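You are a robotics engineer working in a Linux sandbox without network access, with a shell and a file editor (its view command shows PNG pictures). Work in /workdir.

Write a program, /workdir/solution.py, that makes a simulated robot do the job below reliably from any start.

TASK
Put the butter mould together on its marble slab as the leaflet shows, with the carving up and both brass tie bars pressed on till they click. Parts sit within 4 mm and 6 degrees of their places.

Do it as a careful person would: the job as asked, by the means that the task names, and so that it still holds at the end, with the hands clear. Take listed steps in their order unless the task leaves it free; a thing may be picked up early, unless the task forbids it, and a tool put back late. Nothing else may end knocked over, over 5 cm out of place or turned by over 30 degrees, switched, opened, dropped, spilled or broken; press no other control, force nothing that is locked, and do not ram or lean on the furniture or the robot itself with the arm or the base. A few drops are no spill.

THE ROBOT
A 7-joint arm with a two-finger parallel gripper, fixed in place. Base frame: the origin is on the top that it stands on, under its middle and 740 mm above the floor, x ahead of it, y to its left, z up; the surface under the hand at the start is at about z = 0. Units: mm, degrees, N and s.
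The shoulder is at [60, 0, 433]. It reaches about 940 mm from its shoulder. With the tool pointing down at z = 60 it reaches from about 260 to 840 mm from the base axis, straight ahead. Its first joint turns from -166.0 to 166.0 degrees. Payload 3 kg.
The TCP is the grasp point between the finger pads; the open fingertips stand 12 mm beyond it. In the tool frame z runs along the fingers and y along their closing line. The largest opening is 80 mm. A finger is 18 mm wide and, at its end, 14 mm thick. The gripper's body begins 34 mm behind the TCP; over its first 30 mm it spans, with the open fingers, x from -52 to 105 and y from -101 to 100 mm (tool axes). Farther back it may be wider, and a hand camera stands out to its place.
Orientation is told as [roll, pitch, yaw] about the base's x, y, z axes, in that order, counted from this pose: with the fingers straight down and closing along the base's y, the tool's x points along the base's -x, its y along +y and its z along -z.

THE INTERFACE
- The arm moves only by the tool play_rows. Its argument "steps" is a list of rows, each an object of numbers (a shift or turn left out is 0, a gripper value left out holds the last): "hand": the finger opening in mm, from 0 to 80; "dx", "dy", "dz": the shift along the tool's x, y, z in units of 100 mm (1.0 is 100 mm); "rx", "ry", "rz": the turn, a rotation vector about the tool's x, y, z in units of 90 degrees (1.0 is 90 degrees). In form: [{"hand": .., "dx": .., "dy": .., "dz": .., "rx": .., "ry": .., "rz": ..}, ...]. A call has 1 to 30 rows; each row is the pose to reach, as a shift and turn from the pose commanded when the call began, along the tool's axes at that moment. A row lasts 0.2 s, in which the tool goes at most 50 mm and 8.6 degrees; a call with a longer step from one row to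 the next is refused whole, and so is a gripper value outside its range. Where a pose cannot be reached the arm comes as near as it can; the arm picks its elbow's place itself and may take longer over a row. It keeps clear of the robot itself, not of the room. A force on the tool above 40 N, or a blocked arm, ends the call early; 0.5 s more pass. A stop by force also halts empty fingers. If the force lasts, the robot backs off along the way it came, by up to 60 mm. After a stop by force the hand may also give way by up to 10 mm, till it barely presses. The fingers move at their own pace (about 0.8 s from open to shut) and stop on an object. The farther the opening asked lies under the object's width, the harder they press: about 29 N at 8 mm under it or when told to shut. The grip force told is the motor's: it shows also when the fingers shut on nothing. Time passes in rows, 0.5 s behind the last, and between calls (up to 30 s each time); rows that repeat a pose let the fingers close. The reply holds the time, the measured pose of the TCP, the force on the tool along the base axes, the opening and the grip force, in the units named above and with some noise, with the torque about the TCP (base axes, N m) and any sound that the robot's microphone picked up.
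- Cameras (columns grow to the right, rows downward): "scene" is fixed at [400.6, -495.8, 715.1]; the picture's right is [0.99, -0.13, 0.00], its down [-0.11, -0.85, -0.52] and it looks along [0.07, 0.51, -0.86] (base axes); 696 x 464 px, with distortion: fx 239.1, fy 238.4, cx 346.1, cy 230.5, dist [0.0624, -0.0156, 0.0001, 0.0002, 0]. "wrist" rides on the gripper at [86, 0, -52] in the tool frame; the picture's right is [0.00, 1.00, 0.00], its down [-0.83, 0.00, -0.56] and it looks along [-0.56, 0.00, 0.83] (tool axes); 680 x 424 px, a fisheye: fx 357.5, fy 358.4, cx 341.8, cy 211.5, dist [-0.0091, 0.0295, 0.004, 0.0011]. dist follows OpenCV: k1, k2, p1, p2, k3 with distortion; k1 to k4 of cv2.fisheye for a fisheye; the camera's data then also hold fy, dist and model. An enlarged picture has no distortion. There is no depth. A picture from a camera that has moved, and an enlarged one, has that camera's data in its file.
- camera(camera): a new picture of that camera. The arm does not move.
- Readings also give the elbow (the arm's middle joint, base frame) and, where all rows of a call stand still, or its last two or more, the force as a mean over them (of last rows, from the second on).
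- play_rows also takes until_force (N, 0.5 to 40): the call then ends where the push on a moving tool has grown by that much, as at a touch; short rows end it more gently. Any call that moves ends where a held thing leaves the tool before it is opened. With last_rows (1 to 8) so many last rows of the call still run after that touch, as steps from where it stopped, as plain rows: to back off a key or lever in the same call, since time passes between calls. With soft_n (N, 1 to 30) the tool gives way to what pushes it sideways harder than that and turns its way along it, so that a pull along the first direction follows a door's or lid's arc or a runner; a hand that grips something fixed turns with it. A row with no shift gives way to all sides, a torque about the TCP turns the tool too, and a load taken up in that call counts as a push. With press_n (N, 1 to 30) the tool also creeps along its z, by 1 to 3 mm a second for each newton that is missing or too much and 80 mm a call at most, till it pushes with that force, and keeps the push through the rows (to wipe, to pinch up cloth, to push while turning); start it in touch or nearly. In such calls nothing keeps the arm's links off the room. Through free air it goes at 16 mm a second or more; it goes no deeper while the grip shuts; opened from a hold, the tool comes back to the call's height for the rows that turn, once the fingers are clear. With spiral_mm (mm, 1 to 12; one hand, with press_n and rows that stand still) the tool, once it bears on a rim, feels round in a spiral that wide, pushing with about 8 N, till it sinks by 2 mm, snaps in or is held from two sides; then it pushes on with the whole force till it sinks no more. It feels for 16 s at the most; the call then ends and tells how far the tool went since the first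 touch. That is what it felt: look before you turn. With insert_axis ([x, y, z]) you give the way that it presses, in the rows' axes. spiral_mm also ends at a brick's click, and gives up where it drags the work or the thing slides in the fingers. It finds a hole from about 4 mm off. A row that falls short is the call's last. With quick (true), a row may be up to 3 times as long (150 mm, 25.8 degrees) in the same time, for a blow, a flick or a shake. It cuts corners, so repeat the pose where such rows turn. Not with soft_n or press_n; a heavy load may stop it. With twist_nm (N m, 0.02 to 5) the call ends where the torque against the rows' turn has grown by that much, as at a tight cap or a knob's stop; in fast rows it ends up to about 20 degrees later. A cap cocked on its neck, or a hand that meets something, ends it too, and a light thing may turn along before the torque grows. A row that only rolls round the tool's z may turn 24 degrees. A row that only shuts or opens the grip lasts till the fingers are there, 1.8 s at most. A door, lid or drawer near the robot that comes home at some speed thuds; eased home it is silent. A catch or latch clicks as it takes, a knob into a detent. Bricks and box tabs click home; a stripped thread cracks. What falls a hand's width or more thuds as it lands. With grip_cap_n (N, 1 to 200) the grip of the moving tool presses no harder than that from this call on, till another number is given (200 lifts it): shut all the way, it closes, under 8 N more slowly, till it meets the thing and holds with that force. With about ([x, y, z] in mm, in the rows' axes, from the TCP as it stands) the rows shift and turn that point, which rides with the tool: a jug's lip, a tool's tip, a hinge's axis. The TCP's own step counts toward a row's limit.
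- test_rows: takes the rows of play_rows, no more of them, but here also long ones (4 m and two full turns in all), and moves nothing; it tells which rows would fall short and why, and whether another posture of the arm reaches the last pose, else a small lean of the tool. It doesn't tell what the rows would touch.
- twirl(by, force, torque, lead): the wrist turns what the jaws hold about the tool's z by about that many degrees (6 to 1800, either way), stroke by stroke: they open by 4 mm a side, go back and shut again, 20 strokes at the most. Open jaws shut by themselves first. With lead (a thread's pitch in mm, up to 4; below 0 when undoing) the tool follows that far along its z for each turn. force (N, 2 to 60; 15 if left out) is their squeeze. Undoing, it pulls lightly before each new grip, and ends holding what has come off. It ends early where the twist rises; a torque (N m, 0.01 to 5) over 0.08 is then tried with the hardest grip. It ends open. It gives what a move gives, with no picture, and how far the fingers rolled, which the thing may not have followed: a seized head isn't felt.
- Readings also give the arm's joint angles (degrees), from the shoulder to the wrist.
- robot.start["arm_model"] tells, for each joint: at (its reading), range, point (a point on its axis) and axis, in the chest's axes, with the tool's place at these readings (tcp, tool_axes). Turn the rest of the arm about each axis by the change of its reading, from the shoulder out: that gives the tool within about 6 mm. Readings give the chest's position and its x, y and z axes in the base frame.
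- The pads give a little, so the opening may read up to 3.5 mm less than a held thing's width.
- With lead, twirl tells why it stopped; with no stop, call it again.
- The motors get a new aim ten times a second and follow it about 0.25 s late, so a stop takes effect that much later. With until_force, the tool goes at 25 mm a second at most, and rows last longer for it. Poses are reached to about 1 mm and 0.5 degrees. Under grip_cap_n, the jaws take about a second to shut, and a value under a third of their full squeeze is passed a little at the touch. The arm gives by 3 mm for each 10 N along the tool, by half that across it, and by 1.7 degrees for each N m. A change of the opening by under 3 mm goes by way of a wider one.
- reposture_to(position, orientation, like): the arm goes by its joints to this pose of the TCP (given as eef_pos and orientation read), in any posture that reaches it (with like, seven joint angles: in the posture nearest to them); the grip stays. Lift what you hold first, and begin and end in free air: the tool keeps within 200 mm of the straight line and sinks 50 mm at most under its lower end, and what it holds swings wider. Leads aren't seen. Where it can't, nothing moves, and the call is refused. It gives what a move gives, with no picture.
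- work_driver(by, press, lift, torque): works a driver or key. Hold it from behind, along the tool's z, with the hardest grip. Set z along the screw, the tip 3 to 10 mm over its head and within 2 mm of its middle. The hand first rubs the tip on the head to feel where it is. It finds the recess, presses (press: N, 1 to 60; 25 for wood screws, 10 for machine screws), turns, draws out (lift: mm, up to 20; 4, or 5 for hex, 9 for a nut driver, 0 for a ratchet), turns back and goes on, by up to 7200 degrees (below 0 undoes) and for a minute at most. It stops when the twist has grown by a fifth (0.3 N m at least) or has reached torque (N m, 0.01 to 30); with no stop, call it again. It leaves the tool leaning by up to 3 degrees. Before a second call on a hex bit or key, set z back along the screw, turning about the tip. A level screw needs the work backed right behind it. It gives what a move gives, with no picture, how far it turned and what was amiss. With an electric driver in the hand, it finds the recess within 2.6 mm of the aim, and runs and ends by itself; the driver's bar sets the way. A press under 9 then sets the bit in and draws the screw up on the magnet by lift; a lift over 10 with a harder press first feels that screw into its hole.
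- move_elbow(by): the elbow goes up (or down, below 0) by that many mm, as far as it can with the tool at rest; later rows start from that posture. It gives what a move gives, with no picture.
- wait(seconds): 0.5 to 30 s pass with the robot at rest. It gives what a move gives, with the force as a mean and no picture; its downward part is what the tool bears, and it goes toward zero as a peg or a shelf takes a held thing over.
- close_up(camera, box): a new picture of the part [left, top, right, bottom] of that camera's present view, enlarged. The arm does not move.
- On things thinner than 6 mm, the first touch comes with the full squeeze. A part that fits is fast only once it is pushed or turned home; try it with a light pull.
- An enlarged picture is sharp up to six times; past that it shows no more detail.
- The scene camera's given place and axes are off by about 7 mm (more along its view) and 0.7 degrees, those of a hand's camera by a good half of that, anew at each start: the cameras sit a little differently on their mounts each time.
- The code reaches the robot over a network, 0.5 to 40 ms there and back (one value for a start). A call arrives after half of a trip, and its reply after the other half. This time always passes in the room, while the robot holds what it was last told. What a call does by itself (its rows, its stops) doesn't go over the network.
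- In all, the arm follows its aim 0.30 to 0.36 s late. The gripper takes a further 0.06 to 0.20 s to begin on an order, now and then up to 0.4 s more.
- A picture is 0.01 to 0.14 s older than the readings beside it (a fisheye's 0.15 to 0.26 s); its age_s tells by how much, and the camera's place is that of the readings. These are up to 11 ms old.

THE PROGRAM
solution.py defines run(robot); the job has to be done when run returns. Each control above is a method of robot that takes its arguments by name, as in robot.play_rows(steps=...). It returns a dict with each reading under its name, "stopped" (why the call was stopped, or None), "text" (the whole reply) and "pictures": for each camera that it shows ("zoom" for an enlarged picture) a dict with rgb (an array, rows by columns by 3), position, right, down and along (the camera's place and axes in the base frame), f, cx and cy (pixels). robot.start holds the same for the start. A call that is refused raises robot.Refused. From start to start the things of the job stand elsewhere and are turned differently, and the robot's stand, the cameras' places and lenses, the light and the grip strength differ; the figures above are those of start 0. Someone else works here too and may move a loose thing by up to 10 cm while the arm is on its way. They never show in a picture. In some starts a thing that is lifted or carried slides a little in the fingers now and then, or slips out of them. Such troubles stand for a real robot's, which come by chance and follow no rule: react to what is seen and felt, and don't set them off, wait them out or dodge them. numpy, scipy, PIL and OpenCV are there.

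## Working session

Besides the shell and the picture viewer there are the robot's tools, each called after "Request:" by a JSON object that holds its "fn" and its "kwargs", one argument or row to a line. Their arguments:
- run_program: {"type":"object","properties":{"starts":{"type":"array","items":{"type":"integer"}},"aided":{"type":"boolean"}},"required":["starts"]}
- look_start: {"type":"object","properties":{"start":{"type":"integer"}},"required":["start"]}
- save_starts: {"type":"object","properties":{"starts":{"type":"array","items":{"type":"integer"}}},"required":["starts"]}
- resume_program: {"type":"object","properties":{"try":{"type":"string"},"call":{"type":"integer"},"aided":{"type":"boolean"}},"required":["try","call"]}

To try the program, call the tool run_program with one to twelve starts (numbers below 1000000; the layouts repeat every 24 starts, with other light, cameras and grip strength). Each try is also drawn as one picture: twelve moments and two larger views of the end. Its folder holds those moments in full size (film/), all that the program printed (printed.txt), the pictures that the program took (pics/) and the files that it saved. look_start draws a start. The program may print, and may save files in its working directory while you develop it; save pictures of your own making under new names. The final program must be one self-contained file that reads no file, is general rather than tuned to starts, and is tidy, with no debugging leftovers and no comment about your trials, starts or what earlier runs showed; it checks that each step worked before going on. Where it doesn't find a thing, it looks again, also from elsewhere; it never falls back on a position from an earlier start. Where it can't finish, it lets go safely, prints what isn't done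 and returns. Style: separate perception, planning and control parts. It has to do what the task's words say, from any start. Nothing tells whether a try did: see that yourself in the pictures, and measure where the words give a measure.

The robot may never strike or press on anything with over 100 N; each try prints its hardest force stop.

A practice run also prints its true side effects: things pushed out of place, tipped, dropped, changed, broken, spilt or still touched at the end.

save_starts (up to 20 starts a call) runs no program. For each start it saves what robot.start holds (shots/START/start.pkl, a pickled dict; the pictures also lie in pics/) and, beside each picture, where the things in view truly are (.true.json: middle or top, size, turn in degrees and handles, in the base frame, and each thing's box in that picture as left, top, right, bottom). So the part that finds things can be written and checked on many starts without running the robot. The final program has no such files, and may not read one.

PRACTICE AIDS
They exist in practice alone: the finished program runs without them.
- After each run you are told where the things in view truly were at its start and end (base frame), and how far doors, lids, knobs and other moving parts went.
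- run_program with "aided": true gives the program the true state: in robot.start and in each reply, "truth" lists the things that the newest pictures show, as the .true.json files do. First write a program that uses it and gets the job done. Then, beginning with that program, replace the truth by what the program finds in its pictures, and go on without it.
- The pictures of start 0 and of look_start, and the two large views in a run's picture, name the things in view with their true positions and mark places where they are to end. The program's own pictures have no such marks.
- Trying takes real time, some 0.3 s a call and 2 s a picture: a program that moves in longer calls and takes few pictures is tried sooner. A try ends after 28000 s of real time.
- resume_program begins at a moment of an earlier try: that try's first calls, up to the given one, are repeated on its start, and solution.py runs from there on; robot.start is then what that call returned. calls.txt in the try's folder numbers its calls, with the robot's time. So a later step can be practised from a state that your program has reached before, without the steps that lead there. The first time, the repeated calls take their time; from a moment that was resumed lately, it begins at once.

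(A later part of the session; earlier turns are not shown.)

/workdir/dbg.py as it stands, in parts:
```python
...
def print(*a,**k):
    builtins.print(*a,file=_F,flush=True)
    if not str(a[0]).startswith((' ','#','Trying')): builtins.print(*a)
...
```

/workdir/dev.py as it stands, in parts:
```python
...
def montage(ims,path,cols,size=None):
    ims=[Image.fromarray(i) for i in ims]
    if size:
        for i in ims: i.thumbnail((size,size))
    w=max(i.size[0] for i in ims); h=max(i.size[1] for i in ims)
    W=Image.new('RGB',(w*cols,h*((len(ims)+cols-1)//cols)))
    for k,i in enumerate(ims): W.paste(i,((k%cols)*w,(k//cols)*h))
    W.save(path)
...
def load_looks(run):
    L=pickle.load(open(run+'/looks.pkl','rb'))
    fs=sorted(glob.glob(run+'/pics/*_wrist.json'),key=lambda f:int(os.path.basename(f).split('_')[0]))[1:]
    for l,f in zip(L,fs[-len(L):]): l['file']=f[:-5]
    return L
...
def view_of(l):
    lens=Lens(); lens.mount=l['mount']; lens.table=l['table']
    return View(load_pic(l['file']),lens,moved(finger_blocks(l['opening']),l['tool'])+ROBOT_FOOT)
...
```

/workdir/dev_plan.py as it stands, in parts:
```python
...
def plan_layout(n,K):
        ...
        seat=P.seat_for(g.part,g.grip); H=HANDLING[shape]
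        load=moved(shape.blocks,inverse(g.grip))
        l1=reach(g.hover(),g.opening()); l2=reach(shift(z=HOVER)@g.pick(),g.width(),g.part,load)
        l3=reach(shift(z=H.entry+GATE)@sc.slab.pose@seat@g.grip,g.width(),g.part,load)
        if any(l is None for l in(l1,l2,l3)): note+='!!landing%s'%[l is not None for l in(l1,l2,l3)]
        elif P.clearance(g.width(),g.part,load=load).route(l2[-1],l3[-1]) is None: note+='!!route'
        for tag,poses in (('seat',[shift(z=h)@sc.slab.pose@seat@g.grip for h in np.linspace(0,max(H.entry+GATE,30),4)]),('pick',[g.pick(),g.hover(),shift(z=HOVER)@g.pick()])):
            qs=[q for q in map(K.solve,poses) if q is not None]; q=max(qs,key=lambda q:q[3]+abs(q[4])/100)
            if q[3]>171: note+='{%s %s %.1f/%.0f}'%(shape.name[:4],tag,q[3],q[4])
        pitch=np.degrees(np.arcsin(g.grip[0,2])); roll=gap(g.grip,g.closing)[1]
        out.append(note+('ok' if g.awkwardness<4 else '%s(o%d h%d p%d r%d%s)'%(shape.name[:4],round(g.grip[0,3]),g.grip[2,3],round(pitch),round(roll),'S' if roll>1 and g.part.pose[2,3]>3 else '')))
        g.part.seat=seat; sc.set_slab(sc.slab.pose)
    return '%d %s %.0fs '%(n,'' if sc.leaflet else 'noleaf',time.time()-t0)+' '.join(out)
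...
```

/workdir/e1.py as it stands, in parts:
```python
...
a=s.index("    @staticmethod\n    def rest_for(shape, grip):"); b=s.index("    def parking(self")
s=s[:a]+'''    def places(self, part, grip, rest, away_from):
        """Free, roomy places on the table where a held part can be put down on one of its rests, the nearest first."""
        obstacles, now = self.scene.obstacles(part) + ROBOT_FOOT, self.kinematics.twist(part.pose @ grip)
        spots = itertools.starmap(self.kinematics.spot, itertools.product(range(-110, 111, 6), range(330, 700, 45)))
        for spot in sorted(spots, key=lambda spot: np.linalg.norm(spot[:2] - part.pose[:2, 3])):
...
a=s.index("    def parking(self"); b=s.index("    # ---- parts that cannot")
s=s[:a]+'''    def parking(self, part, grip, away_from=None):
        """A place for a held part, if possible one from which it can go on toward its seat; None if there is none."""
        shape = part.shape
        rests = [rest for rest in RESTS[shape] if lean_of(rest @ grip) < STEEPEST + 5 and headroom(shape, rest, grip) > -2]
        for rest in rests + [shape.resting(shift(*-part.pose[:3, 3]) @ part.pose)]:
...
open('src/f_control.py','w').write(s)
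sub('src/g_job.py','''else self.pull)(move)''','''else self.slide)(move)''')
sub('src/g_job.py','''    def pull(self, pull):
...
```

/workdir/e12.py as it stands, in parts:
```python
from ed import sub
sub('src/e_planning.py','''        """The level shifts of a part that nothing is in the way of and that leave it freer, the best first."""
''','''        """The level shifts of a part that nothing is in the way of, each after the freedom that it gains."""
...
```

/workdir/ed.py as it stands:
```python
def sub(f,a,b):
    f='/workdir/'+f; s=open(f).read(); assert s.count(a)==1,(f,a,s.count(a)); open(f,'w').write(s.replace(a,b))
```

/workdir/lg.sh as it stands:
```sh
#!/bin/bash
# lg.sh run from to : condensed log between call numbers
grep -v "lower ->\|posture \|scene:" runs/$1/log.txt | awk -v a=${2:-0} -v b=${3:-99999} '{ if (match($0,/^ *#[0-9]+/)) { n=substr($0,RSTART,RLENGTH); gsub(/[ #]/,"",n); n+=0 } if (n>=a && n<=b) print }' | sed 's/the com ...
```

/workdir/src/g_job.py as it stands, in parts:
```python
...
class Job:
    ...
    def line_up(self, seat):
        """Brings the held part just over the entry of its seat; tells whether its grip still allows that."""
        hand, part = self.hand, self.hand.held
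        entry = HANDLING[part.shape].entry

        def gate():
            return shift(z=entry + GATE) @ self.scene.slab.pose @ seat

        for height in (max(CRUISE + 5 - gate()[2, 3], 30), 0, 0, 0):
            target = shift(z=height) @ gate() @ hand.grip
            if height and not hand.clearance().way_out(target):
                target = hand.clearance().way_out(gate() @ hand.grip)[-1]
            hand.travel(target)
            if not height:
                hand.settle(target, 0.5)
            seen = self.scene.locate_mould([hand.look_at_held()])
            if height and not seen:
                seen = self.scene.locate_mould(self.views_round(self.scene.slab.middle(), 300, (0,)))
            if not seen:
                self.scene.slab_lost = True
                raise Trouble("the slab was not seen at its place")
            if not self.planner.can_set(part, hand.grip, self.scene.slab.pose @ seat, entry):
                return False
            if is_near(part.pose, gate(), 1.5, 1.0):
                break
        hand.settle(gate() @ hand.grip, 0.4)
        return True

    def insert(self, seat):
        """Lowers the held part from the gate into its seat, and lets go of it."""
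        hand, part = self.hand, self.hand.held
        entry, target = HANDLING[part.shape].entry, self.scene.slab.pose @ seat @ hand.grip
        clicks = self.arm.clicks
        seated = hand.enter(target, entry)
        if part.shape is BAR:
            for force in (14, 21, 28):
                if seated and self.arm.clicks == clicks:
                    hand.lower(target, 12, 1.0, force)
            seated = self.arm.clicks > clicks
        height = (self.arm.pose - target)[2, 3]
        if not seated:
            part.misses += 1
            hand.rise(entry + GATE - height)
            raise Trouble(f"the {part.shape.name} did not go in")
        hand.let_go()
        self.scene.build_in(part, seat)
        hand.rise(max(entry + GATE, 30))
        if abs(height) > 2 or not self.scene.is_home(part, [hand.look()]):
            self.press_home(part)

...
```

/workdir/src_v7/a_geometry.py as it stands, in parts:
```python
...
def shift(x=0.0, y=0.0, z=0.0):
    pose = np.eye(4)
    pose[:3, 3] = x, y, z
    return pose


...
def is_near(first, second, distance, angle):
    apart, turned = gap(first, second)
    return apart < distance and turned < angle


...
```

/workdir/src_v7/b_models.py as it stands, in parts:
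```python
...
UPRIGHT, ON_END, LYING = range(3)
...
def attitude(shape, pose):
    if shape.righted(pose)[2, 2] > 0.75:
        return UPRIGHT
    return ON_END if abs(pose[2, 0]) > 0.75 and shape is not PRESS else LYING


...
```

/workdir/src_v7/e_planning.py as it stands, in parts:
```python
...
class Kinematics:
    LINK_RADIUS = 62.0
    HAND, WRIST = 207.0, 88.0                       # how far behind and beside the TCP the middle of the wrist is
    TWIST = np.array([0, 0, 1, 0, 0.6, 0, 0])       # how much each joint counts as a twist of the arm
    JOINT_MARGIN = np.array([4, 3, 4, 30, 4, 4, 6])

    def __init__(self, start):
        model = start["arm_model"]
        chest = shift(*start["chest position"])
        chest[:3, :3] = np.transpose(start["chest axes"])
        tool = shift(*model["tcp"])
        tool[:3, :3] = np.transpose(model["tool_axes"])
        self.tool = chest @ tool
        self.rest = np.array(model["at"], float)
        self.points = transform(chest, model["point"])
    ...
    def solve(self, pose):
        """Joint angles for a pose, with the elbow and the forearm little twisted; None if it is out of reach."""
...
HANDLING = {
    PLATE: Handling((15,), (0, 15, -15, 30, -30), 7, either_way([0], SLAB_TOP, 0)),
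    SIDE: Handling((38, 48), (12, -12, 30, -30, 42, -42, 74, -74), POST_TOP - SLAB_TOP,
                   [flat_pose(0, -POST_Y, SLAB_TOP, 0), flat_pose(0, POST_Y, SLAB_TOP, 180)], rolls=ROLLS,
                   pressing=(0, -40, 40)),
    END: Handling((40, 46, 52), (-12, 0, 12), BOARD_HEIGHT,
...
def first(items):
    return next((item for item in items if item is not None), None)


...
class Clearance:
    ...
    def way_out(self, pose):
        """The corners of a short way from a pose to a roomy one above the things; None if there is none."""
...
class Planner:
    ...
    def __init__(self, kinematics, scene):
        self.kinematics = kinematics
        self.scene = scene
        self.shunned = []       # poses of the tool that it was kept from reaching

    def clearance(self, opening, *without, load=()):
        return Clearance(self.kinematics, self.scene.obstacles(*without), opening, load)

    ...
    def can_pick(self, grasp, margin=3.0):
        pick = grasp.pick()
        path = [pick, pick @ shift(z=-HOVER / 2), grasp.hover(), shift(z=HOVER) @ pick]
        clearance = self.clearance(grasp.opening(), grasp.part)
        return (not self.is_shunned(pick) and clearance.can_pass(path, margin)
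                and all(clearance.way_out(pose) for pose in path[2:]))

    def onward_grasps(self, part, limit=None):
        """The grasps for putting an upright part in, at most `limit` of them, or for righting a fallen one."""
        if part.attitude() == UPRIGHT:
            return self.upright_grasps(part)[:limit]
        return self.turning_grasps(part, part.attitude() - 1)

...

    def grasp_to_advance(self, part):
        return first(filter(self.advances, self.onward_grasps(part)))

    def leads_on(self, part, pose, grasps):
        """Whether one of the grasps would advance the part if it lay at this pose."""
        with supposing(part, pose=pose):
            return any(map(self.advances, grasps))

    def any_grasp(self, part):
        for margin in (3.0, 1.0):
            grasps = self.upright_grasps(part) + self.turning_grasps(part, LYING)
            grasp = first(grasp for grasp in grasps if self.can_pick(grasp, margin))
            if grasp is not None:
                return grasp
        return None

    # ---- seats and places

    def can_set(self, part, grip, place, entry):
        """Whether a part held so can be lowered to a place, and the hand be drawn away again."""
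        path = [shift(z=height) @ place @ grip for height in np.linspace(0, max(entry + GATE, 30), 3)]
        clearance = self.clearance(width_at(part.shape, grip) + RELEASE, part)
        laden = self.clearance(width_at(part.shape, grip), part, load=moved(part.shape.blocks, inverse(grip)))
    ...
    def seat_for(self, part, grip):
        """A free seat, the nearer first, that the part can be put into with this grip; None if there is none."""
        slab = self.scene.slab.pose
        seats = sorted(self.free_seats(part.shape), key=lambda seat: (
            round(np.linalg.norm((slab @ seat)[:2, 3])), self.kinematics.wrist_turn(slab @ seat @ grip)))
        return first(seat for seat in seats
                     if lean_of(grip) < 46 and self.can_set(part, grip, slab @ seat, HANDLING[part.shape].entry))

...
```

```bash
cd /workdir && W=210 ./lg.sh 051_start260 540 1010 | grep -v " -> True" | head -90; grep -B14 -A6 "passed its limit" runs/051_start260/log.txt | cut -c1-190;  grep -B8 -A4 "passed its limit" runs/051_start259/log.txt | cut -c1-190; grep -B8 -A4 "passed its limit" runs/051_start268/log.txt | cut -c1-190
```

```text
#540 t918 take(G(butter press at [ 83. -415.5] grip [ 0. 0. 62.] [ -11.8 -4.9 -134.6] roll 0))
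#560 t954 line_up(P([ 0. 0. 40.] 180))
 #565 REFUSED reposture_to it found no way there; nothing moved
 #566 REFUSED reposture_to it found no way there; nothing moved
#569 t968 put_aside()
#578 t982 put_down(P([263.1 260. 0. ] 0))
#589 t999 take(G(butter press at [263.1 260. ] grip [ 0. 0. 62.] [-7.9 7.9 89.8] roll 0))
#600 t1022 line_up(P([ 0. 0. 40.] 180))
#620 t1044 insert(P([ 0. 0. 40.] 180))
 #621 play_rows pos [309.3, 41.5, 161.2] op 30.2: (row 4: the arm would meet the robot's body; short by 3.0 mm and 0.0 degrees)
 #622 play_rows pos [309.3, 41.5, 161.2] op 30.2: (row 2: the arm would meet the robot's body; short by 3.0 mm and 0.0 degrees)
 #623 play_rows pos [309.3, 41.5, 161.2] op 30.2: (row 3: the arm would meet the robot's body; short by 4.0 mm and 0.0 degrees)
 #624 play_rows pos [309.3, 41.5, 161.2] op 30.2: (row 2: the arm would meet the robot's body; short by 4.0 mm and 0.0 degrees)
 #625 play_rows pos [309.3, 41.5, 161.2] op 30.2: (row 3: the arm would meet the robot's body; short by 4.0 mm and 0.0 degrees)
#625 t1050 feel_in()
 #626 play_rows pos [309.3, 41.5, 161.2] op 30.2: , 2, 3 (row 1: the arm would meet the robot's body; short by 0.0 mm and 0.0 degrees)
 #627 play_rows pos [309.3, 41.5, 161.2] op 30.2: (row 3: the arm would meet the robot's body; short by 5.0 mm and 0.0 degrees)
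 #628 play_rows pos [309.3, 41.5, 161.2] op 30.2: (row 3: the arm would meet the robot's body; short by 4.0 mm and 0.0 degrees)
 #629 play_rows pos [309.3, 41.5, 161.2] op 30.2: (row 2: the arm would meet the robot's body; short by 3.0 mm and 0.0 degrees)
 #630 play_rows pos [309.3, 41.5, 161.2] op 30.2: (row 2: the arm would meet the robot's body; short by 3.0 mm and 0.0 degrees)
Trying again: the butter press did not go in
#631 t1069 line_up(P([ 0. 0. 40.] 180))
#651 t1092 insert(P([ 0. 0. 40.] 180))
 #652 play_rows pos [309.3, 41.9, 161.9] op 30.2: (row 4: the arm would meet the robot's body; short by 3.0 mm and 0.0 degrees)
 #653 play_rows pos [309.3, 41.9, 161.9] op 30.2: (row 3: the arm would meet the robot's body; short by 4.0 mm and 0.0 degrees)
 #654 play_rows pos [309.3, 41.9, 161.9] op 30.2: (row 2: the arm would meet the robot's body; short by 3.0 mm and 0.0 degrees)
 #655 play_rows pos [309.7, 41.1, 160.9] op 30.2: (row 3: the arm would meet the robot's body; short by 4.0 mm and 0.0 degrees)
 #656 play_rows pos [309.7, 41.1, 160.9] op 30.2: (row 3: the arm would meet the robot's body; short by 4.0 mm and 0.0 degrees)
#656 t1098 feel_in()
 #657 play_rows pos [309.7, 41.1, 160.9] op 30.2: , 2, 3 (row 1: the arm would meet the robot's body; short by 0.0 mm and 0.0 degrees)
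 #658 play_rows pos [309.7, 41.1, 160.9] op 30.2: (row 3: the arm would meet the robot's body; short by 3.0 mm and 0.0 degrees)
 #659 play_rows pos [309.7, 41.1, 160.9] op 30.2: (row 2: the arm would meet the robot's body; short by 3.0 mm and 0.0 degrees)
 #660 play_rows pos [309.7, 41.1, 160.9] op 30.2: (row 2: the arm would meet the robot's body; short by 3.0 mm and 0.0 degrees)
 #661 play_rows pos [309.7, 41.1, 160.9] op 30.2: (row 3: the arm would meet the robot's body; short by 4.0 mm and 0.0 degrees)
Trying again: the butter press did not go in
#662 t1116 put_aside()
#670 t1127 put_down(P([263.1 260. 0. ] 0))
#677 t1141 search(butter press, [263.1 260. 20. ])
 fallen butter press -> [263.1 260. 5.9] att 0 up [ 0. 0. 100.] true None
#689 t1166 take(G(butter press at [263.1 260. ] grip [ 0. 0. 62.] [-7.9 7.9 89.8] roll 0))
#700 t1190 line_up(P([ 0. 0. 40.] 180))
#716 t1208 insert(P([ 0. 0. 40.] 180))
 #717 play_rows pos [309.4, 41.2, 161.8] op 30.2: (row 5: the arm would meet the robot's body; short by 3.0 mm and 0.0 degrees)
 #718 play_rows pos [309.4, 41.1, 161.8] op 30.2: (row 4: the arm would meet the robot's body; short by 3.0 mm and 0.0 degrees)
 #719 play_rows pos [309.4, 41.1, 161.8] op 30.2: (row 3: the arm would meet the robot's body; short by 4.0 mm and 0.0 degrees)
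 #720 play_rows pos [309.4, 41.1, 161.8] op 30.2: (row 2: the arm would meet the robot's body; short by 3.0 mm and 0.0 degrees)
 #721 play_rows pos [309.4, 41.1, 161.8] op 30.2: (row 3: the arm would meet the robot's body; short by 4.0 mm and 0.0 degrees)
 #722 play_rows pos [309.4, 41.1, 161.8] op 30.2: (row 3: the arm would meet the robot's body; short by 4.0 mm and 0.0 degrees)
#722 t1216 feel_in()
 #723 play_rows pos [309.4, 41.1, 161.8] op 30.2: , 2, 3 (row 1: the arm would meet the robot's body; short by 0.0 mm and 0.0 degrees)
 #724 play_rows pos [309.4, 41.1, 161.8] op 30.2: (row 3: the arm would meet the robot's body; short by 4.0 mm and 0.0 degrees)
 #725 play_rows pos [309.4, 41.1, 161.8] op 30.2: (row 3: the arm would meet the robot's body; short by 4.0 mm and 0.0 degrees)
 #726 play_rows pos [309.4, 41.1, 161.8] op 30.2: (row 3: the arm would meet the robot's body; short by 4.0 mm and 0.0 degrees)
 #727 play_rows pos [309.4, 41.1, 161.8] op 30.2: (row 2: the arm would meet the robot's body; short by 3.0 mm and 0.0 degrees)
Trying again: the butter press did not go in
#728 t1235 line_up(P([ 0. 0. 40.] 180))
#747 t1256 insert(P([ 0. 0. 40.] 180))
 #748 play_rows pos [309.1, 40.9, 162.6] op 30.2: (row 3: the arm would meet the robot's body; short by 4.0 mm and 0.0 degrees)
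 #749 play_rows pos [310.6, 40.7, 161.5] op 30.2: (row 4: the arm would meet the robot's body; short by 4.0 mm and 0.0 degrees)
 #750 play_rows pos [310.6, 40.7, 161.5] op 30.2: (row 3: the arm would meet the robot's body; short by 4.0 mm and 0.0 degrees)
 #751 play_rows pos [310.5, 40.6, 161.2] op 30.2: (row 3: the arm would meet the robot's body; short by 4.0 mm and 0.0 degrees)
 #752 play_rows pos [310.5, 40.6, 161.2] op 30.2: (row 3: the arm would meet the robot's body; short by 3.0 mm and 0.0 degrees)
#752 t1263 feel_in()
 #753 play_rows pos [310.5, 40.6, 161.2] op 30.2: , 2, 3 (row 1: the arm would meet the robot's body; short by 0.0 mm and 0.0 degrees)
 #754 play_rows pos [310.5, 40.6, 161.2] op 30.2: (row 3: the arm would meet the robot's body; short by 4.0 mm and 0.0 degrees)
 #755 play_rows pos [310.5, 40.6, 161.2] op 30.2: (row 2: the arm would meet the robot's body; short by 3.0 mm and 0.0 degrees)
 #756 play_rows pos [310.5, 40.6, 161.2] op 30.2: (row 3: the arm would meet the robot's body; short by 4.0 mm and 0.0 degrees)
 #757 play_rows pos [310.5, 40.6, 161.2] op 30.2: (row 3: the arm would meet the robot's body; short by 4.0 mm and 0.0 degrees)
Trying again: the butter press did not go in
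#758 t1281 put_aside()
#767 t1293 put_down(P([263.1 260. 0. ] 0))
#773 t1306 search(butter press, [263.1 260. 20. ])
 fallen butter press -> [263.4 259.7 5.9] att 0 up [ -0. 0. 100.] true None
#785 t1326 take(G(butter press at [263.4 259.7] grip [ 0. 0. 62.] [ 7.9 7.9 -89.8] roll 0))
Trying again: the fingers missed the butter press
#799 t1355 search(butter press, [263.4 260.1 20. ])
 fallen butter press -> [300.4 321.9 5.9] att 0 up [ 0. -0. 100.] true None
 fallen butter press -> [300.2 322.1 5.9] att 0 up [ 0. -0. 100.] true None
#819 t1392 take(G(butter press at [300.2 322.1] grip [ 0. 0. 62.] [-7.9 7.9 89.8] roll 0))
 #833 play_rows pos [301.5, 322.6, 136.5] op 0.0: stopped in row 7: the held thing left the tool; 
Trying again: the butter press slipped out of the fingers
#835 t1424 search(butter press, [301.3 323.5 20. ])
 fallen butter press -> [301.9 321.8 5.9] att 0 up [ -0. -0. 100.] true None
#847 t1448 take(G(butter press at [301.9 321.8] grip [ 0. 0. 62.] [ 7.9 7.9 -89.8] roll 0))
#858 t1472 line_up(P([ 0. 0. 40.] 0))
#879 t1496 insert(P([ 0. 0. 40.] 0))
 #880 play_rows pos [310.2, 42.3, 159.7] op 30.5: (row 6: the arm would meet the robot's body; short by 3.0 mm and 0.0 degrees)
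 #881 play_rows pos [310.2, 42.3, 159.7] op 30.5: (row 3: the arm would meet the robot's body; short by 3.0 mm and 0.0 degrees)
 #882 play_rows pos [310.2, 42.3, 159.7] op 30.5: (row 3: the arm would meet the robot's body; short by 3.0 mm and 0.0 degrees)
 #883 play_rows pos [310.2, 42.3, 159.7] op 30.5: (row 2: the arm would meet the robot's body; short by 3.0 mm and 0.0 degrees)
   #489 play_rows pos [363.3, -10.3, 91.6] op 15.8: heard: snap | stopped in row 7: F, as far along as the tool got
     lower -> 0.0 [-0.  0.]
     mould -> True [ 0.   0.6 -0.2] z-0.2 sup 0.70 n769 d0.1
     seating [-0.5 -0.1  0.5  0.1  0.   0.2] sup 0.95 n122 d0.7
#493 t848 take(G(tie bar at [  99.9 -218.8] grip [-12.    0.   16.6] [-15.7   0.  179.3] roll 0))
     tie bar -> True [ 0.2 -0.4  0.  -0.   0.   0.1] sup 0.95 n115 d0.2
#508 t874 line_up(P([75.  0. 76.] 90))
     tie bar -> True [-0.6  0.7 -1.5 -0.3  2.4  0.2] sup 0.84 n78 d0.6
     mould -> True [-0.3 -0.1  0.1] z0.4 sup 0.70 n784 d0.1
     tie bar -> True [-0.1  0.3 -0.2 -0.1  0.5 -0.1] sup 0.88 n81 d0.6
     mould -> True [ 0.2 -0.3  0. ] z0.3 sup 0.69 n664 d0.1
#531 t904 insert(P([75.  0. 76.] 90))
     lower -> -3.5 [-1.8 -0.3]
     lower -> 1.1 [0.1 0. ]
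   #534 play_rows pos [266.4, 104.9, 93.9] op 16.0: stopped in row 5: the force on the tool passed its limit at 40 N (the readings are from after the stop); the commanded pose is now the mea
     lower -> 0.1 [-0.2  0.1]
   #535 play_rows pos [266.4, 104.9, 93.4] op 16.0: heard: snap
   #536 play_rows pos [266.2, 104.9, 93.5] op 16.0: stopped in row 7: the force on the tool passed its limit at 41 N (the readings are from after the stop); the commanded pose is now the mea
     lower -> -0.3 [-0.1  0.3]
     mould -> True [-0.2  0.5  0.1] z0.5 sup 0.72 n719 d0.1
     seating [-0.6 -0.3 -0.   0.1  0.1 -0.1] sup 0.96 n108 d0.9
#540 t918 take(G(butter press at [  83.  -415.5] grip [ 0.  0. 62.] [ -11.8   -4.9 -134.6] roll 0))
     butter press -> True [-0.3 -0.5 -0.   0.  -0.  -0.1] sup 0.74 n272 d0.2
#560 t954 line_up(P([ 0.  0. 40.] 180))
     tie bar -> True [-1.   1.5  0.   0.   0.  -0. ] sup 0.95 n115 d0.2
#323 t592 line_up(P([-75.   0.  76.] 90))
     tie bar -> True [-0.1  0.9  1.9 -0.3  1.2  1. ] sup 0.81 n77 d0.8
     mould -> True [-1.7  0.3 -0.2] z0.8 sup 0.71 n733 d0.1
     tie bar -> True [-0.4  0.3 -1.  -0.1 -0.3 -0.5] sup 0.90 n77 d0.7
     mould -> True [0.2 0.  0. ] z0.9 sup 0.71 n676 d0.1
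#338 t610 insert(P([-75.   0.  76.] 90))
     lower -> -4.1 [-0.   0.5]
   #340 play_rows pos [373.6, -6.6, 92.7] op 15.7: stopped in row 6: the force on the tool passed its limit at 40 N (the readings are from after the stop); the commanded pose is now the meas
     lower -> 1.6 [-0.5  0.2]
   #341 play_rows pos [372.9, -6.4, 91.6] op 15.7: heard: snap | stopped in row 5: F, as far along as the tool got
     lower -> 0.5 [ 0.2 -0.1]
     mould -> True [-0.2  0.3 -0.2] z0.8 sup 0.70 n739 d0.1
#349 t549 line_up(P([75.  0. 76.] -90))
     tie bar -> True [-0.5 -0.8  0.   0.2 -0.   0.1] sup 0.82 n88 d0.5
     mould -> True [-0.1  1.   0.1] z0.3 sup 0.68 n656 d0.1
     tie bar -> True [-0.4 -0.6 -0.1  0.2  0.  -0.3] sup 0.91 n90 d0.5
     mould -> True [-0.3 -0.3 -0. ] z0.1 sup 0.68 n688 d0.1
#370 t573 insert(P([75.  0. 76.] -90))
     lower -> -2.9 [-0.1  1. ]
#371 t577 feel_in()
   #372 play_rows pos [317.8, 157.2, 91.4] op 15.8: the tool went since the first touch: [-0.1, -0.3, -1.5] | stopped in row 3: the force on the tool passed its limit at 40 N (the readings a
   #373 play_rows pos [317.8, 157.2, 91.3] op 15.8: heard: snap | stopped in row 3: F, as far along as the tool got
     lower -> -0.5 [-0.5  0.2]
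     mould -> True [0.2 0.5 0.1] z0.2 sup 0.71 n667 d0.1
     seating [ 0.4 -0.   0.6  0.1  0.   0.6] sup 0.92 n122 d0.7
```

```bash
cd /workdir && W=170 ./lg.sh 051_start260 925 1010 | grep -v " -> True\|would meet" | head -20; echo; W=170 ./lg.sh 051_start265 300 480 | grep -v " -> True" | head -50; echo;  W=170 ./lg.sh 051_start261 290 345 | head -20; grep -c "would meet" runs/0[345]*/log.txt | grep -v ":0"
```

```text
Trying again: the butter press did not go in
#927 t1573 put_aside()
#934 t1586 put_down(P([263.1 260. 0. ] -150))
#942 t1601 search(butter press, [263.1 260. 20. ])
 fallen butter press -> [262.7 258.6 5.9] att 0 up [ -0. 0. 100.] true None
#955 t1622 take(G(butter press at [262.7 258.6] grip [ 0. 0. 62.] [-3.9 9.5 44.9] roll 0))
#966 t1648 line_up(P([ 0. 0. 40.] 180))
#987 t1672 insert(P([ 0. 0. 40.] 180))
 seating [ 0.5 0.2 -2.2 -0.1 0.2 0.3] sup 0.75 n125 d0.5
#995 t1689 inspect()
 seating [-1.3 -0.6 -1.8 0.3 0.2 -0.1] sup 0.92 n235 d1.0
 seating [ 0.1 -1. -1.3 -0.5 0.1 0.1] sup 0.90 n308 d0.6
 seating [-1. -0.4 -0.4 0.2 -0.3 -0.3] sup 0.51 n128 d0.8
 seating [-0.4 -0.3 0.5 -0.4 -0. -0.1] sup 0.73 n295 d0.6
 seating [-0.1 -0.1 1.4 0.9 -0.2 0. ] sup 0.81 n309 d0.6
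 seating [0. 0. 0. 0. 0. 0.] sup 0.00 n0 dinf
 seating [-0.5 0.9 0.2 -0.1 1.5 0. ] sup 0.55 n97 d0.9
 seating [ 0.8 -0.5 -1.5 -0.3 -0.3 0.1] sup 0.61 n282 d0.3
#1006 t1704 withdraw()
The butter mould is put together.

#300 t533 take(G(end board at [268.3 420.2] grip [-12. 0. 52.] [ 0. 0. 180.] roll 0))
#311 t552 line_up(P([-60. 0. 24.] -90))
#346 t593 insert(P([-60. 0. 24.] -90))
#347 t595 feel_in()
 #348 play_rows pos [193.2, 225.8, 120.2] op 9.3: the tool went since the first touch: [-1.8, -0.1, -6.2] | stopped in row 3: it sank and bears again, or is held from two
#349 t603 feel_in()
 #350 play_rows pos [191.5, 227.0, 109.8] op 9.4: the tool went since the first touch: [-2.6, 0.5, -6.9] | stopped in row 3: it sank and bears again, or is held from two 
Trying again: the end board did not go in
#352 t613 line_up(P([-60. 0. 24.] -90))
#358 t622 put_aside()
#365 t634 put_down(P([105.8 326.7 0. ] 60))
#376 t651 search(end board, [105.8 326.7 20. ])
 #378 play_rows pos [74.8, 350.8, 195.3] op 20.5: (row 2: the arm can't take that pose from this posture; short by 5.0 mm and 6.0 degrees)
 stand moved [ 4.1 -1.1 1.6]
 fallen end board -> [106.7 327.9 26. ] att 0 up [ 0. 0. 100.] true None
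#393 t679 take(G(end board at [106.7 327.9] grip [12. 0. 52.] [0. 0. 0.] roll 0))
#404 t706 line_up(P([-60. 0. 24.] 90))
#433 t746 insert(P([-60. 0. 24.] 90))
#434 t748 feel_in()
 #435 play_rows pos [194.8, 223.9, 118.6] op 9.4: the tool went since the first touch: [-1.9, -2.3, -9.1] | stopped in row 3: it sank and bears again, or is held from two
#436 t766 feel_in()
 #437 play_rows pos [194.6, 229.4, 107.8] op 9.4: the tool went since the first touch: [-0.2, 3.6, -6.4] | stopped in row 3: it sank and bears again, or is held from two 
Trying again: the end board did not go in
#439 t780 line_up(P([-60. 0. 24.] 90))
#460 t809 put_aside()
#467 t819 put_down(P([105.8 326.7 0. ] 60))
#478 t836 search(end board, [105.8 326.7 20. ])

#306 t518 insert(P([-75. 0. 76.] -90))
 #308 play_rows pos [123.2, 421.0, 91.9] op 15.7: heard: snap | stopped in row 7: F, as far along as the tool got
 mould -> True [-0.1 -0.3 0. ] z-0.1 sup 0.78 n595 d0.1
 seating [-0.8 -0.3 -0.1 0. 0.6 -0. ] sup 0.93 n108 d0.8
#312 t528 take(G(tie bar at [180.4 111.9] grip [24. 0. 20.8] [ 0. 40. 0.] roll 0))
 tie bar -> True [ 2.7 1.1 0. 0. 0. -0.4] sup 0.88 n108 d0.2
Trying again: the hand was held up on its way
#321 t542 look_round()
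#328 t551 search(butter press, [324.7 222.6 20. ])
 stand moved [-7.6 -1.7 -0. ]
 fallen butter press -> [291.8 170.2 5.9] att 0 up [ -0. 0. 100.] true None
#339 t570 take(G(butter press at [291.8 170.2] grip [ 0. 0. 62.] [ 0. 0. 180.] roll 0))
 butter press -> True [-0.8 0.7 -0. 0. -0. -0.1] sup 0.74 n216 d0.2
runs/030_start61/log.txt:5
runs/038_start52/log.txt:1
runs/038_start58/log.txt:1
runs/039_start144/log.txt:1
runs/039_start145/log.txt:1
runs/040_start169/log.txt:1
runs/040_start217/log.txt:1
runs/044_start241/log.txt:1
runs/051_start260/log.txt:63
```

```bash
cd /workdir && sed -n '/^#311 /,/^#358 /p;/^#404 /,/^#460 /p' runs/051_start265/log.txt | cut -c1-150; sed -n '/^#478 /,$p' runs/051_start265/log.txt | head -28 | cut -c1-150; grep -h -B3 "would meet" runs/039_start14[45]/log.txt runs/040_start{169,217}/log.txt | cut -c1-140; python - <<'E'
from dev import *
L=load_looks('runs/051_start265')
montage([view_of(l).rgb.astype(np.uint8) for l in L if 330<l['n']<358 or 420<l['n']<460][:6],'v/a.png',3); print([l['n'] for l in L if 330<l['n']<358 or 420<l['n']<460])
E
```

```text
#311 t552 line_up(P([-60.   0.  24.] -90))
     end board -> True [-2.4  0.1 -0.4 -0.4  0.2  0.4] sup 0.71 n98 d0.6
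     mould -> True [ 0.1  0.1 -0.2] z0.8 sup 0.62 n844 d0.1
     end board -> True [-1.5  0.1 -0.4 -0.   0.3  0.3] sup 0.81 n94 d0.6
     mould -> True [ 0.3 -0.3  0.2] z1.1 sup 0.58 n831 d0.1
     end board -> True [-0.1  0.1 -0.2  0.2 -0.  -0.1] sup 0.81 n94 d0.6
     mould -> True [-0.2  0.2  0. ] z0.8 sup 0.61 n831 d0.1
#346 t593 insert(P([-60.   0.  24.] -90))
     lower -> -2.4 [0.7 0.7]
#347 t595 feel_in()
   #348 play_rows pos [193.2, 225.8, 120.2] op 9.3: the tool went since the first touch: [-1.8, -0.1, -6.2] | stopped in row 3: it sank and bears agai
     lower -> 40.1 [-0.8  1.9]
#349 t603 feel_in()
   #350 play_rows pos [191.5, 227.0, 109.8] op 9.4: the tool went since the first touch: [-2.6, 0.5, -6.9] | stopped in row 3: it sank and bears again
     lower -> 29.9 [-2.6  2.4]
Trying again: the end board did not go in
#352 t613 line_up(P([-60.   0.  24.] -90))
     end board -> True [ 19.8  -0.2  11.9  -0.2 -26.2   0.1] sup 0.90 n58 d0.7
     mould -> True [ 0.3 -0.3  0.1] z0.9 sup 0.61 n824 d0.1
#358 t622 put_aside()
#404 t706 line_up(P([-60.   0.  24.] 90))
     end board -> True [ 1.2 -0.4 -0.4 -0.  -0.1  1. ] sup 0.70 n98 d0.5
     mould -> True [-0.   0.2 -0.1] z0.8 sup 0.62 n761 d0.1
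     end board -> True [ 1.1 -0.2 -0.5 -0.3 -0.6 -0.4] sup 0.78 n96 d0.7
     mould -> True [-0.2 -0.3  0.1] z1.3 sup 0.57 n817 d0.1
     end board -> True [ 0.3 -0.3  0.1 -0.   0.1  0.3] sup 0.79 n96 d0.6
     mould -> True [0.2 0.  0. ] z1.2 sup 0.57 n836 d0.1
#433 t746 insert(P([-60.   0.  24.] 90))
     lower -> -1.9 [ 1.6 -0.5]
#434 t748 feel_in()
   #435 play_rows pos [194.8, 223.9, 118.6] op 9.4: the tool went since the first touch: [-1.9, -2.3, -9.1] | stopped in row 3: it sank and bears agai
     lower -> 36.5 [1.3 1.9]
#436 t766 feel_in()
   #437 play_rows pos [194.6, 229.4, 107.8] op 9.4: the tool went since the first touch: [-0.2, 3.6, -6.4] | stopped in row 3: it sank and bears again
     lower -> 26.3 [-2.2  0.2]
Trying again: the end board did not go in
#439 t780 line_up(P([-60.   0.  24.] 90))
     end board -> True [-8.6  0.4  0.4 -0.1 -0.2  0.1] nofit 0.39/1.6 0.34/1.6
     mould -> True [-0.1 -0.5 -0. ] z1.2 sup 0.70 n827 d0.1
     end board -> True [  2.7  -0.1  -0.8  -0.2 -16.6   0.5] sup 0.57 n61 d0.8
     mould -> True [ 0.   0.6 -0.2] z0.8 sup 0.64 n645 d0.1
#460 t809 put_aside()
#478 t836 search(end board, [105.8 326.7  20. ])
   #485 REFUSED reposture_to it found no way there; nothing moved
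     fallen end board -> [ 97.3 312.2  26. ] att 0 up [ -0.  -0. 100.] true None
#492 t864 take(G(end board at [ 97.3 312.2] grip [12.  0. 52.] [0. 0. 0.] roll 0))
     end board -> True [ 0.3  0.1 -0.   0.   0.  -0. ] sup 0.86 n78 d0.3
#503 t888 line_up(P([-60.   0.  24.] 90))
     end board -> True [ 0.2 -0.4 -0.6 -0.2  0.1  1.2] sup 0.71 n98 d0.5
     mould -> True [-0.1 -0.3  0.1] z0.8 sup 0.69 n678 d0.1
     end board -> True [ 1.1 -0.3 -0.1 -0.2 -0.2 -0.2] sup 0.75 n95 d0.6
     mould -> True [-0.  0. -0.] z1.2 sup 0.65 n771 d0.1
#521 t915 insert(P([-60.   0.  24.] 90))
     lower -> -4.4 [-0.9  0.3]
     lower -> -1.5 [-0.9  0.5]
     mould -> True [0.  0.3 0. ] z0.9 sup 0.61 n850 d0.1
     seating [ 0.4  0.3 -2.2 -0.1  0.4  0.3] sup 0.61 n62 d1.6
#529 t933 take(G(tie bar at [368.9 -85.1] grip [ 0.  0. 15.] [  0.   0. 180.] roll 0))
     tie bar -> True [-0.1  0.9  0.   0.  -0.  -0.1] sup 0.92 n115 d0.2
#547 t963 line_up(P([75.  0. 76.] -90))
     tie bar -> True [-2.9  0.4  0.4 -0.2  0.7  0.5] sup 0.83 n72 d0.8
     mould -> True [-0.1 -0.7  0.1] z0.1 sup 0.62 n686 d0.1
     tie bar -> True [-0.2  0.  -0.3 -0.  -0.  -0.3] sup 0.93 n66 d0.8
     mould -> True [-0.3  0.7 -0.1] z-0.2 sup 0.69 n691 d0.1
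#564 t984 insert(P([75.  0. 76.] -90))
     lower -> -3.1 [0.  0.3]
   #566 play_rows pos [310.6, 295.4, 91.2] op 15.9: heard: snap | stopped in row 7: F, as far along as the tool got
     lower -> 0.7 [-0.6  0.7]
     mould -> True [ 0.1 -0.3 -0. ] z-0.1 sup 0.66 n734 d0.1
     seating [-1.5 -0.3 -0.7  0.3  0.9 -0.1] sup 0.89 n122 d0.7
     lower -> -0.2 [0.1 0.2]
     lower -> 0.6 [-0.5  0.2]
#404 t865 take(G(end board at [364.6 279.4] grip [22.  0. 26.] [ 0. 45.  0.] roll 0))
   #408 play_rows pos [400.9, 418.3, 421.0] op 30.1: out of reach, approached as far as the arm can: row 19 (row 19: the arm would meet the 
--
     mould -> True [-0.   0.1 -0. ] z-0.3 sup 0.74 n673 d0.1
#409 t869 insert(P([-60.   0.  24.] -90))
     lower -> -3.8 [-0.5  0.6]
   #413 play_rows pos [221.3, 209.6, 71.5] op 9.3: out of reach, approached as far as the arm can: row 13 (row 13: the arm would meet the ro
--
     mould -> True [-0.4  0.3  0. ] z0.6 sup 0.66 n819 d0.1
#365 t644 insert(P([-60.   0.  24.] -90))
     lower -> -3.6 [0.4 0.5]
   #369 play_rows pos [194.6, 227.3, 70.2] op 9.3: out of reach, approached as far as the arm can: row 12 (row 12: the arm would meet the ro
--
     mould -> True [0.4 0.  0.1] z0.5 sup 0.71 n825 d0.1
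#357 t642 insert(P([-60.   0.  24.] -90))
     lower -> -3.5 [0.3 0.1]
   #361 play_rows pos [195.5, 225.9, 70.9] op 9.2: out of reach, approached as far as the arm can: row 12 (row 12: the arm would meet the ro
[331, 340, 427, 446]
```

View /workdir/v/a.png

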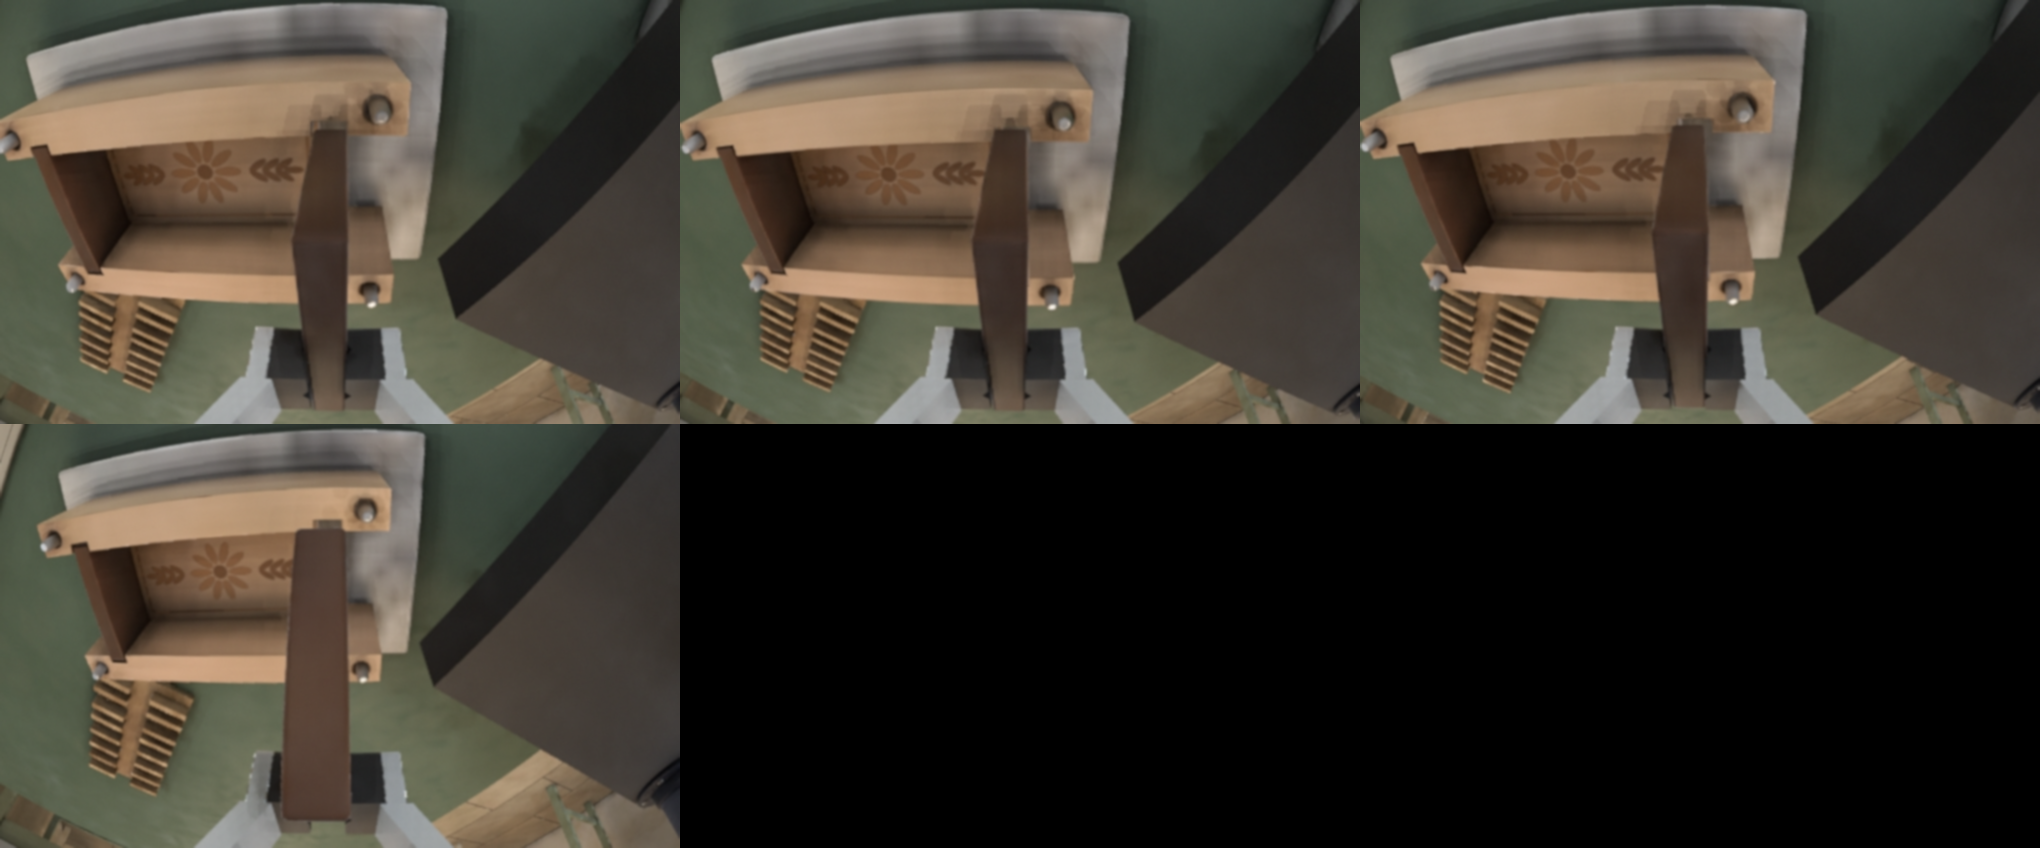

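```bash
cd /workdir && python - <<'E'
from ed import sub
P='src/e_planning.py'
sub(P,'''    JOINT_MARGIN = np.array([4, 3, 4, 30, 4, 4, 6])
''','''    JOINT_MARGIN = np.array([4, 3, 4, 30, 4, 4, 6])
    CRAMPED = 172.0                                 # with the elbow bent farther, the arm twists and follows poorly
''')
sub(P,'''        self.shunned = []       # poses of the tool that it was kept from reaching
''','''        self.shunned = []       # poses of the tool that it was kept from reaching
        self.missed = []        # poses of the tool at which a part did not go in
''')
sub(P,'''    def grasp_to_advance(self, part):
        return first(filter(self.advances, self.onward_grasps(part)))
''','''    def grasp_to_advance(self, part):
        """The plainest grasp that advances a part, unless another gets it into the same seat with much less strain."""
        grasps = self.onward_grasps(part)
        best = first(filter(self.advances, grasps))
        if best is None or part.attitude() != UPRIGHT:
            return best
        goal = self.seat_for(part, best.grip)
        plainest, least = best.awkwardness, self.strain(best, goal)
        for grasp in grasps:
            seat = self.seat_for(part, grasp.grip) if plainest < grasp.awkwardness < least else None
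            if seat is not None and np.allclose(seat[:3, 3], goal[:3, 3]):
                if self.strain(grasp, seat) < least and self.can_pick(grasp):
                    best, least = grasp, self.strain(grasp, seat)
        return best

    def strain(self, grasp, seat):
        """A grasp's awkwardness, with more for a cramped arm over the seat and for each miss that was made so."""
        target, entry = self.scene.slab.pose @ seat @ grasp.grip, HANDLING[grasp.part.shape].entry
        postures = [self.kinematics.solve(shift(z=height) @ target) for height in (0, entry, entry + 40)]
        cramped = sum(joints is None or joints[3] > Kinematics.CRAMPED for joints in postures)
        return grasp.awkwardness + 14 * cramped + 6 * sum(is_near(target, pose, 20, 12) for pose in self.missed)
''')
J='src/g_job.py'
sub(J,'''                target = hand.clearance().way_out(gate() @ hand.grip)[-1]''','''                target = (hand.clearance().way_out(gate() @ hand.grip) or [target])[-1]''')
sub(J,'''            part.misses += 1
''','''            part.misses += 1
            self.planner.missed.append(target)
''')
E
export OMP_NUM_THREADS=1; sed -i "s/r\[:260\]/r[:420]/" dev_stress.py; sed -i "s/if q\[3\]>171: note/if q[3]>172 and tag=='seat': note/" dev_plan.py; python dev_stress.py "range(24)" v
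```

```text
0  0  7s carv(o0 h19 p-30 r0) ok side(o12 h48 p-20 r0) end (o12 h40 p-10 r0) ok tie (o0 h16 p10 r0) tie (o-12 h15 p0 r0) butt(o0 h62 p0 r0)
1  1  41s [park butter press [ 320. -203.]][drag 90 lean 19 at [4. 7.]]carv(o0 h16 p10 r0) ok ok ok {end  seat 172.4/10}end (o-12 h52 p10 r0) ok !!route{tie  seat 172.2/27}tie (o0 h18 p20 r0) ok
2  2  3s ok side(o-12 h48 p0 r0) side(o30 h48 p0 r12S) ok end (o-12 h52 p0 r0) ok ok ok
3  3  1s ok ok side(o74 h48 p0 r0) ok end (o12 h52 p0 r0) tie (o-24 h15 p0 r0) tie (o24 h16 p-10 r0) ok
4  4  7s carv(o-15 h16 p10 r0) side(o30 h38 p-20 r0) ok ok ok ok tie (o0 h16 p10 r0) butt(o0 h62 p10 r0)
5  5  2s carv(o0 h18 p-20 r0) ok side(o-12 h38 p0 r8) ok ok ok tie (o24 h19 p-30 r0) ok
6  6  6s ok ok side(o30 h38 p-10 r0) end (o12 h40 p-20 r0) ok ok tie (o-24 h19 p30 r0) butt(o0 h62 p10 r0)
7  7  2s carv(o0 h19 p-30 r0) ok side(o12 h38 p-20 r0) end (o12 h46 p0 r0) ok ok ok ok
8  8  11s [drag 90 lean 0 at [ 0. -0.]]ok ok side(o30 h38 p-10 r8S) ok end (o12 h46 p0 r0) ok tie (o-24 h15 p0 r0) ok
9  9  4s ok ok ok ok ok tie (o12 h16 p10 r0) tie (o24 h16 p-10 r0) ok
10  10  35s [park tie bar [ 370. -113.]][drag 120 lean 19 at [-0. -6.]]carv(o0 h16 p10 r0) ok side(o30 h38 p0 r0) end (o-12 h46 p0 r0) end (o-12 h52 p0 r0) ok tie (o0 h16 p-10 r0) ok
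11  11  8s [park butter press [ 455. -144.]][park carved plate [289. 237.]]ok ok side(o74 h38 p0 r24S) ok ok ok tie (o12 h19 p-30 r0) ok
12  12  9s carv(o15 h18 p-20 r0) side(o12 h48 p-10 r0) side(o30 h38 p0 r8) end (o12 h40 p-10 r0) ok tie (o0 h16 p10 r0) tie (o-12 h16 p10 r0) butt(o0 h62 p-7 r0)
13  13  2s ok ok side(o30 h38 p0 r0) end (o12 h46 p0 r0) ok ok tie (o24 h16 p-10 r0) ok
14  14  6s [park carved plate [377.  91.]]ok ok side(o12 h38 p0 r8) end (o12 h46 p0 r0) ok tie (o-12 h16 p10 r0) [drag 60 lean 0 at [-0. -0.]]ok butt(o0 h62 p7 r0)
15  15  2s ok ok ok end (o12 h46 p0 r0) end (o12 h40 p-10 r0) ok tie (o0 h16 p10 r0) ok
16  16  2s ok ok side(o-12 h48 p0 r0) end (o12 h46 p0 r0) ok tie (o0 h16 p-10 r0) tie (o24 h20 p-40 r0) ok
17  17  2s carv(o30 h16 p-10 r0) ok ok ok end (o12 h46 p0 r0) ok tie (o0 h16 p10 r0) ok
18  18  3s ok side(o30 h48 p0 r0) side(o74 h38 p-20 r0) ok ok ok tie (o-24 h18 p20 r0) ok
19  19  31s [park butter press [ 301. -287.]][drag 120 lean 19 at [-4. -7.]]carv(o0 h16 p-10 r0) ok side(o-12 h48 p0 r0) ok ok ok tie (o-24 h19 p30 r0) ok
20  20  13s carv(o-30 h16 p10 r0) side(o-12 h38 p10 r0) side(o30 h38 p-20 r0) end (o-12 h46 p0 r0) end (o-12 h40 p20 r0) ok tie (o-12 h18 p20 r0) butt(o0 h62 p14 r0)
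21  21  5s [park carved plate [377.  91.]]ok ok side(o74 h38 p-20 r0) ok ok tie (o-24 h15 p0 r0) <any>tie (o36 h18 p-20 r0) ok
22  22  3s carv(o30 h16 p-10 r0) ok side(o-74 h38 p10 r0) ok end (o12 h52 p0 r0) ok tie (o-12 h16 p10 r0) ok
23  23  2s ok ok side(o74 h38 p0 r0) ok end (o12 h46 p0 r0) ok tie (o12 h16 p-10 r0) ok
noise bad 1 of 24 with extra moves 7 108s
```

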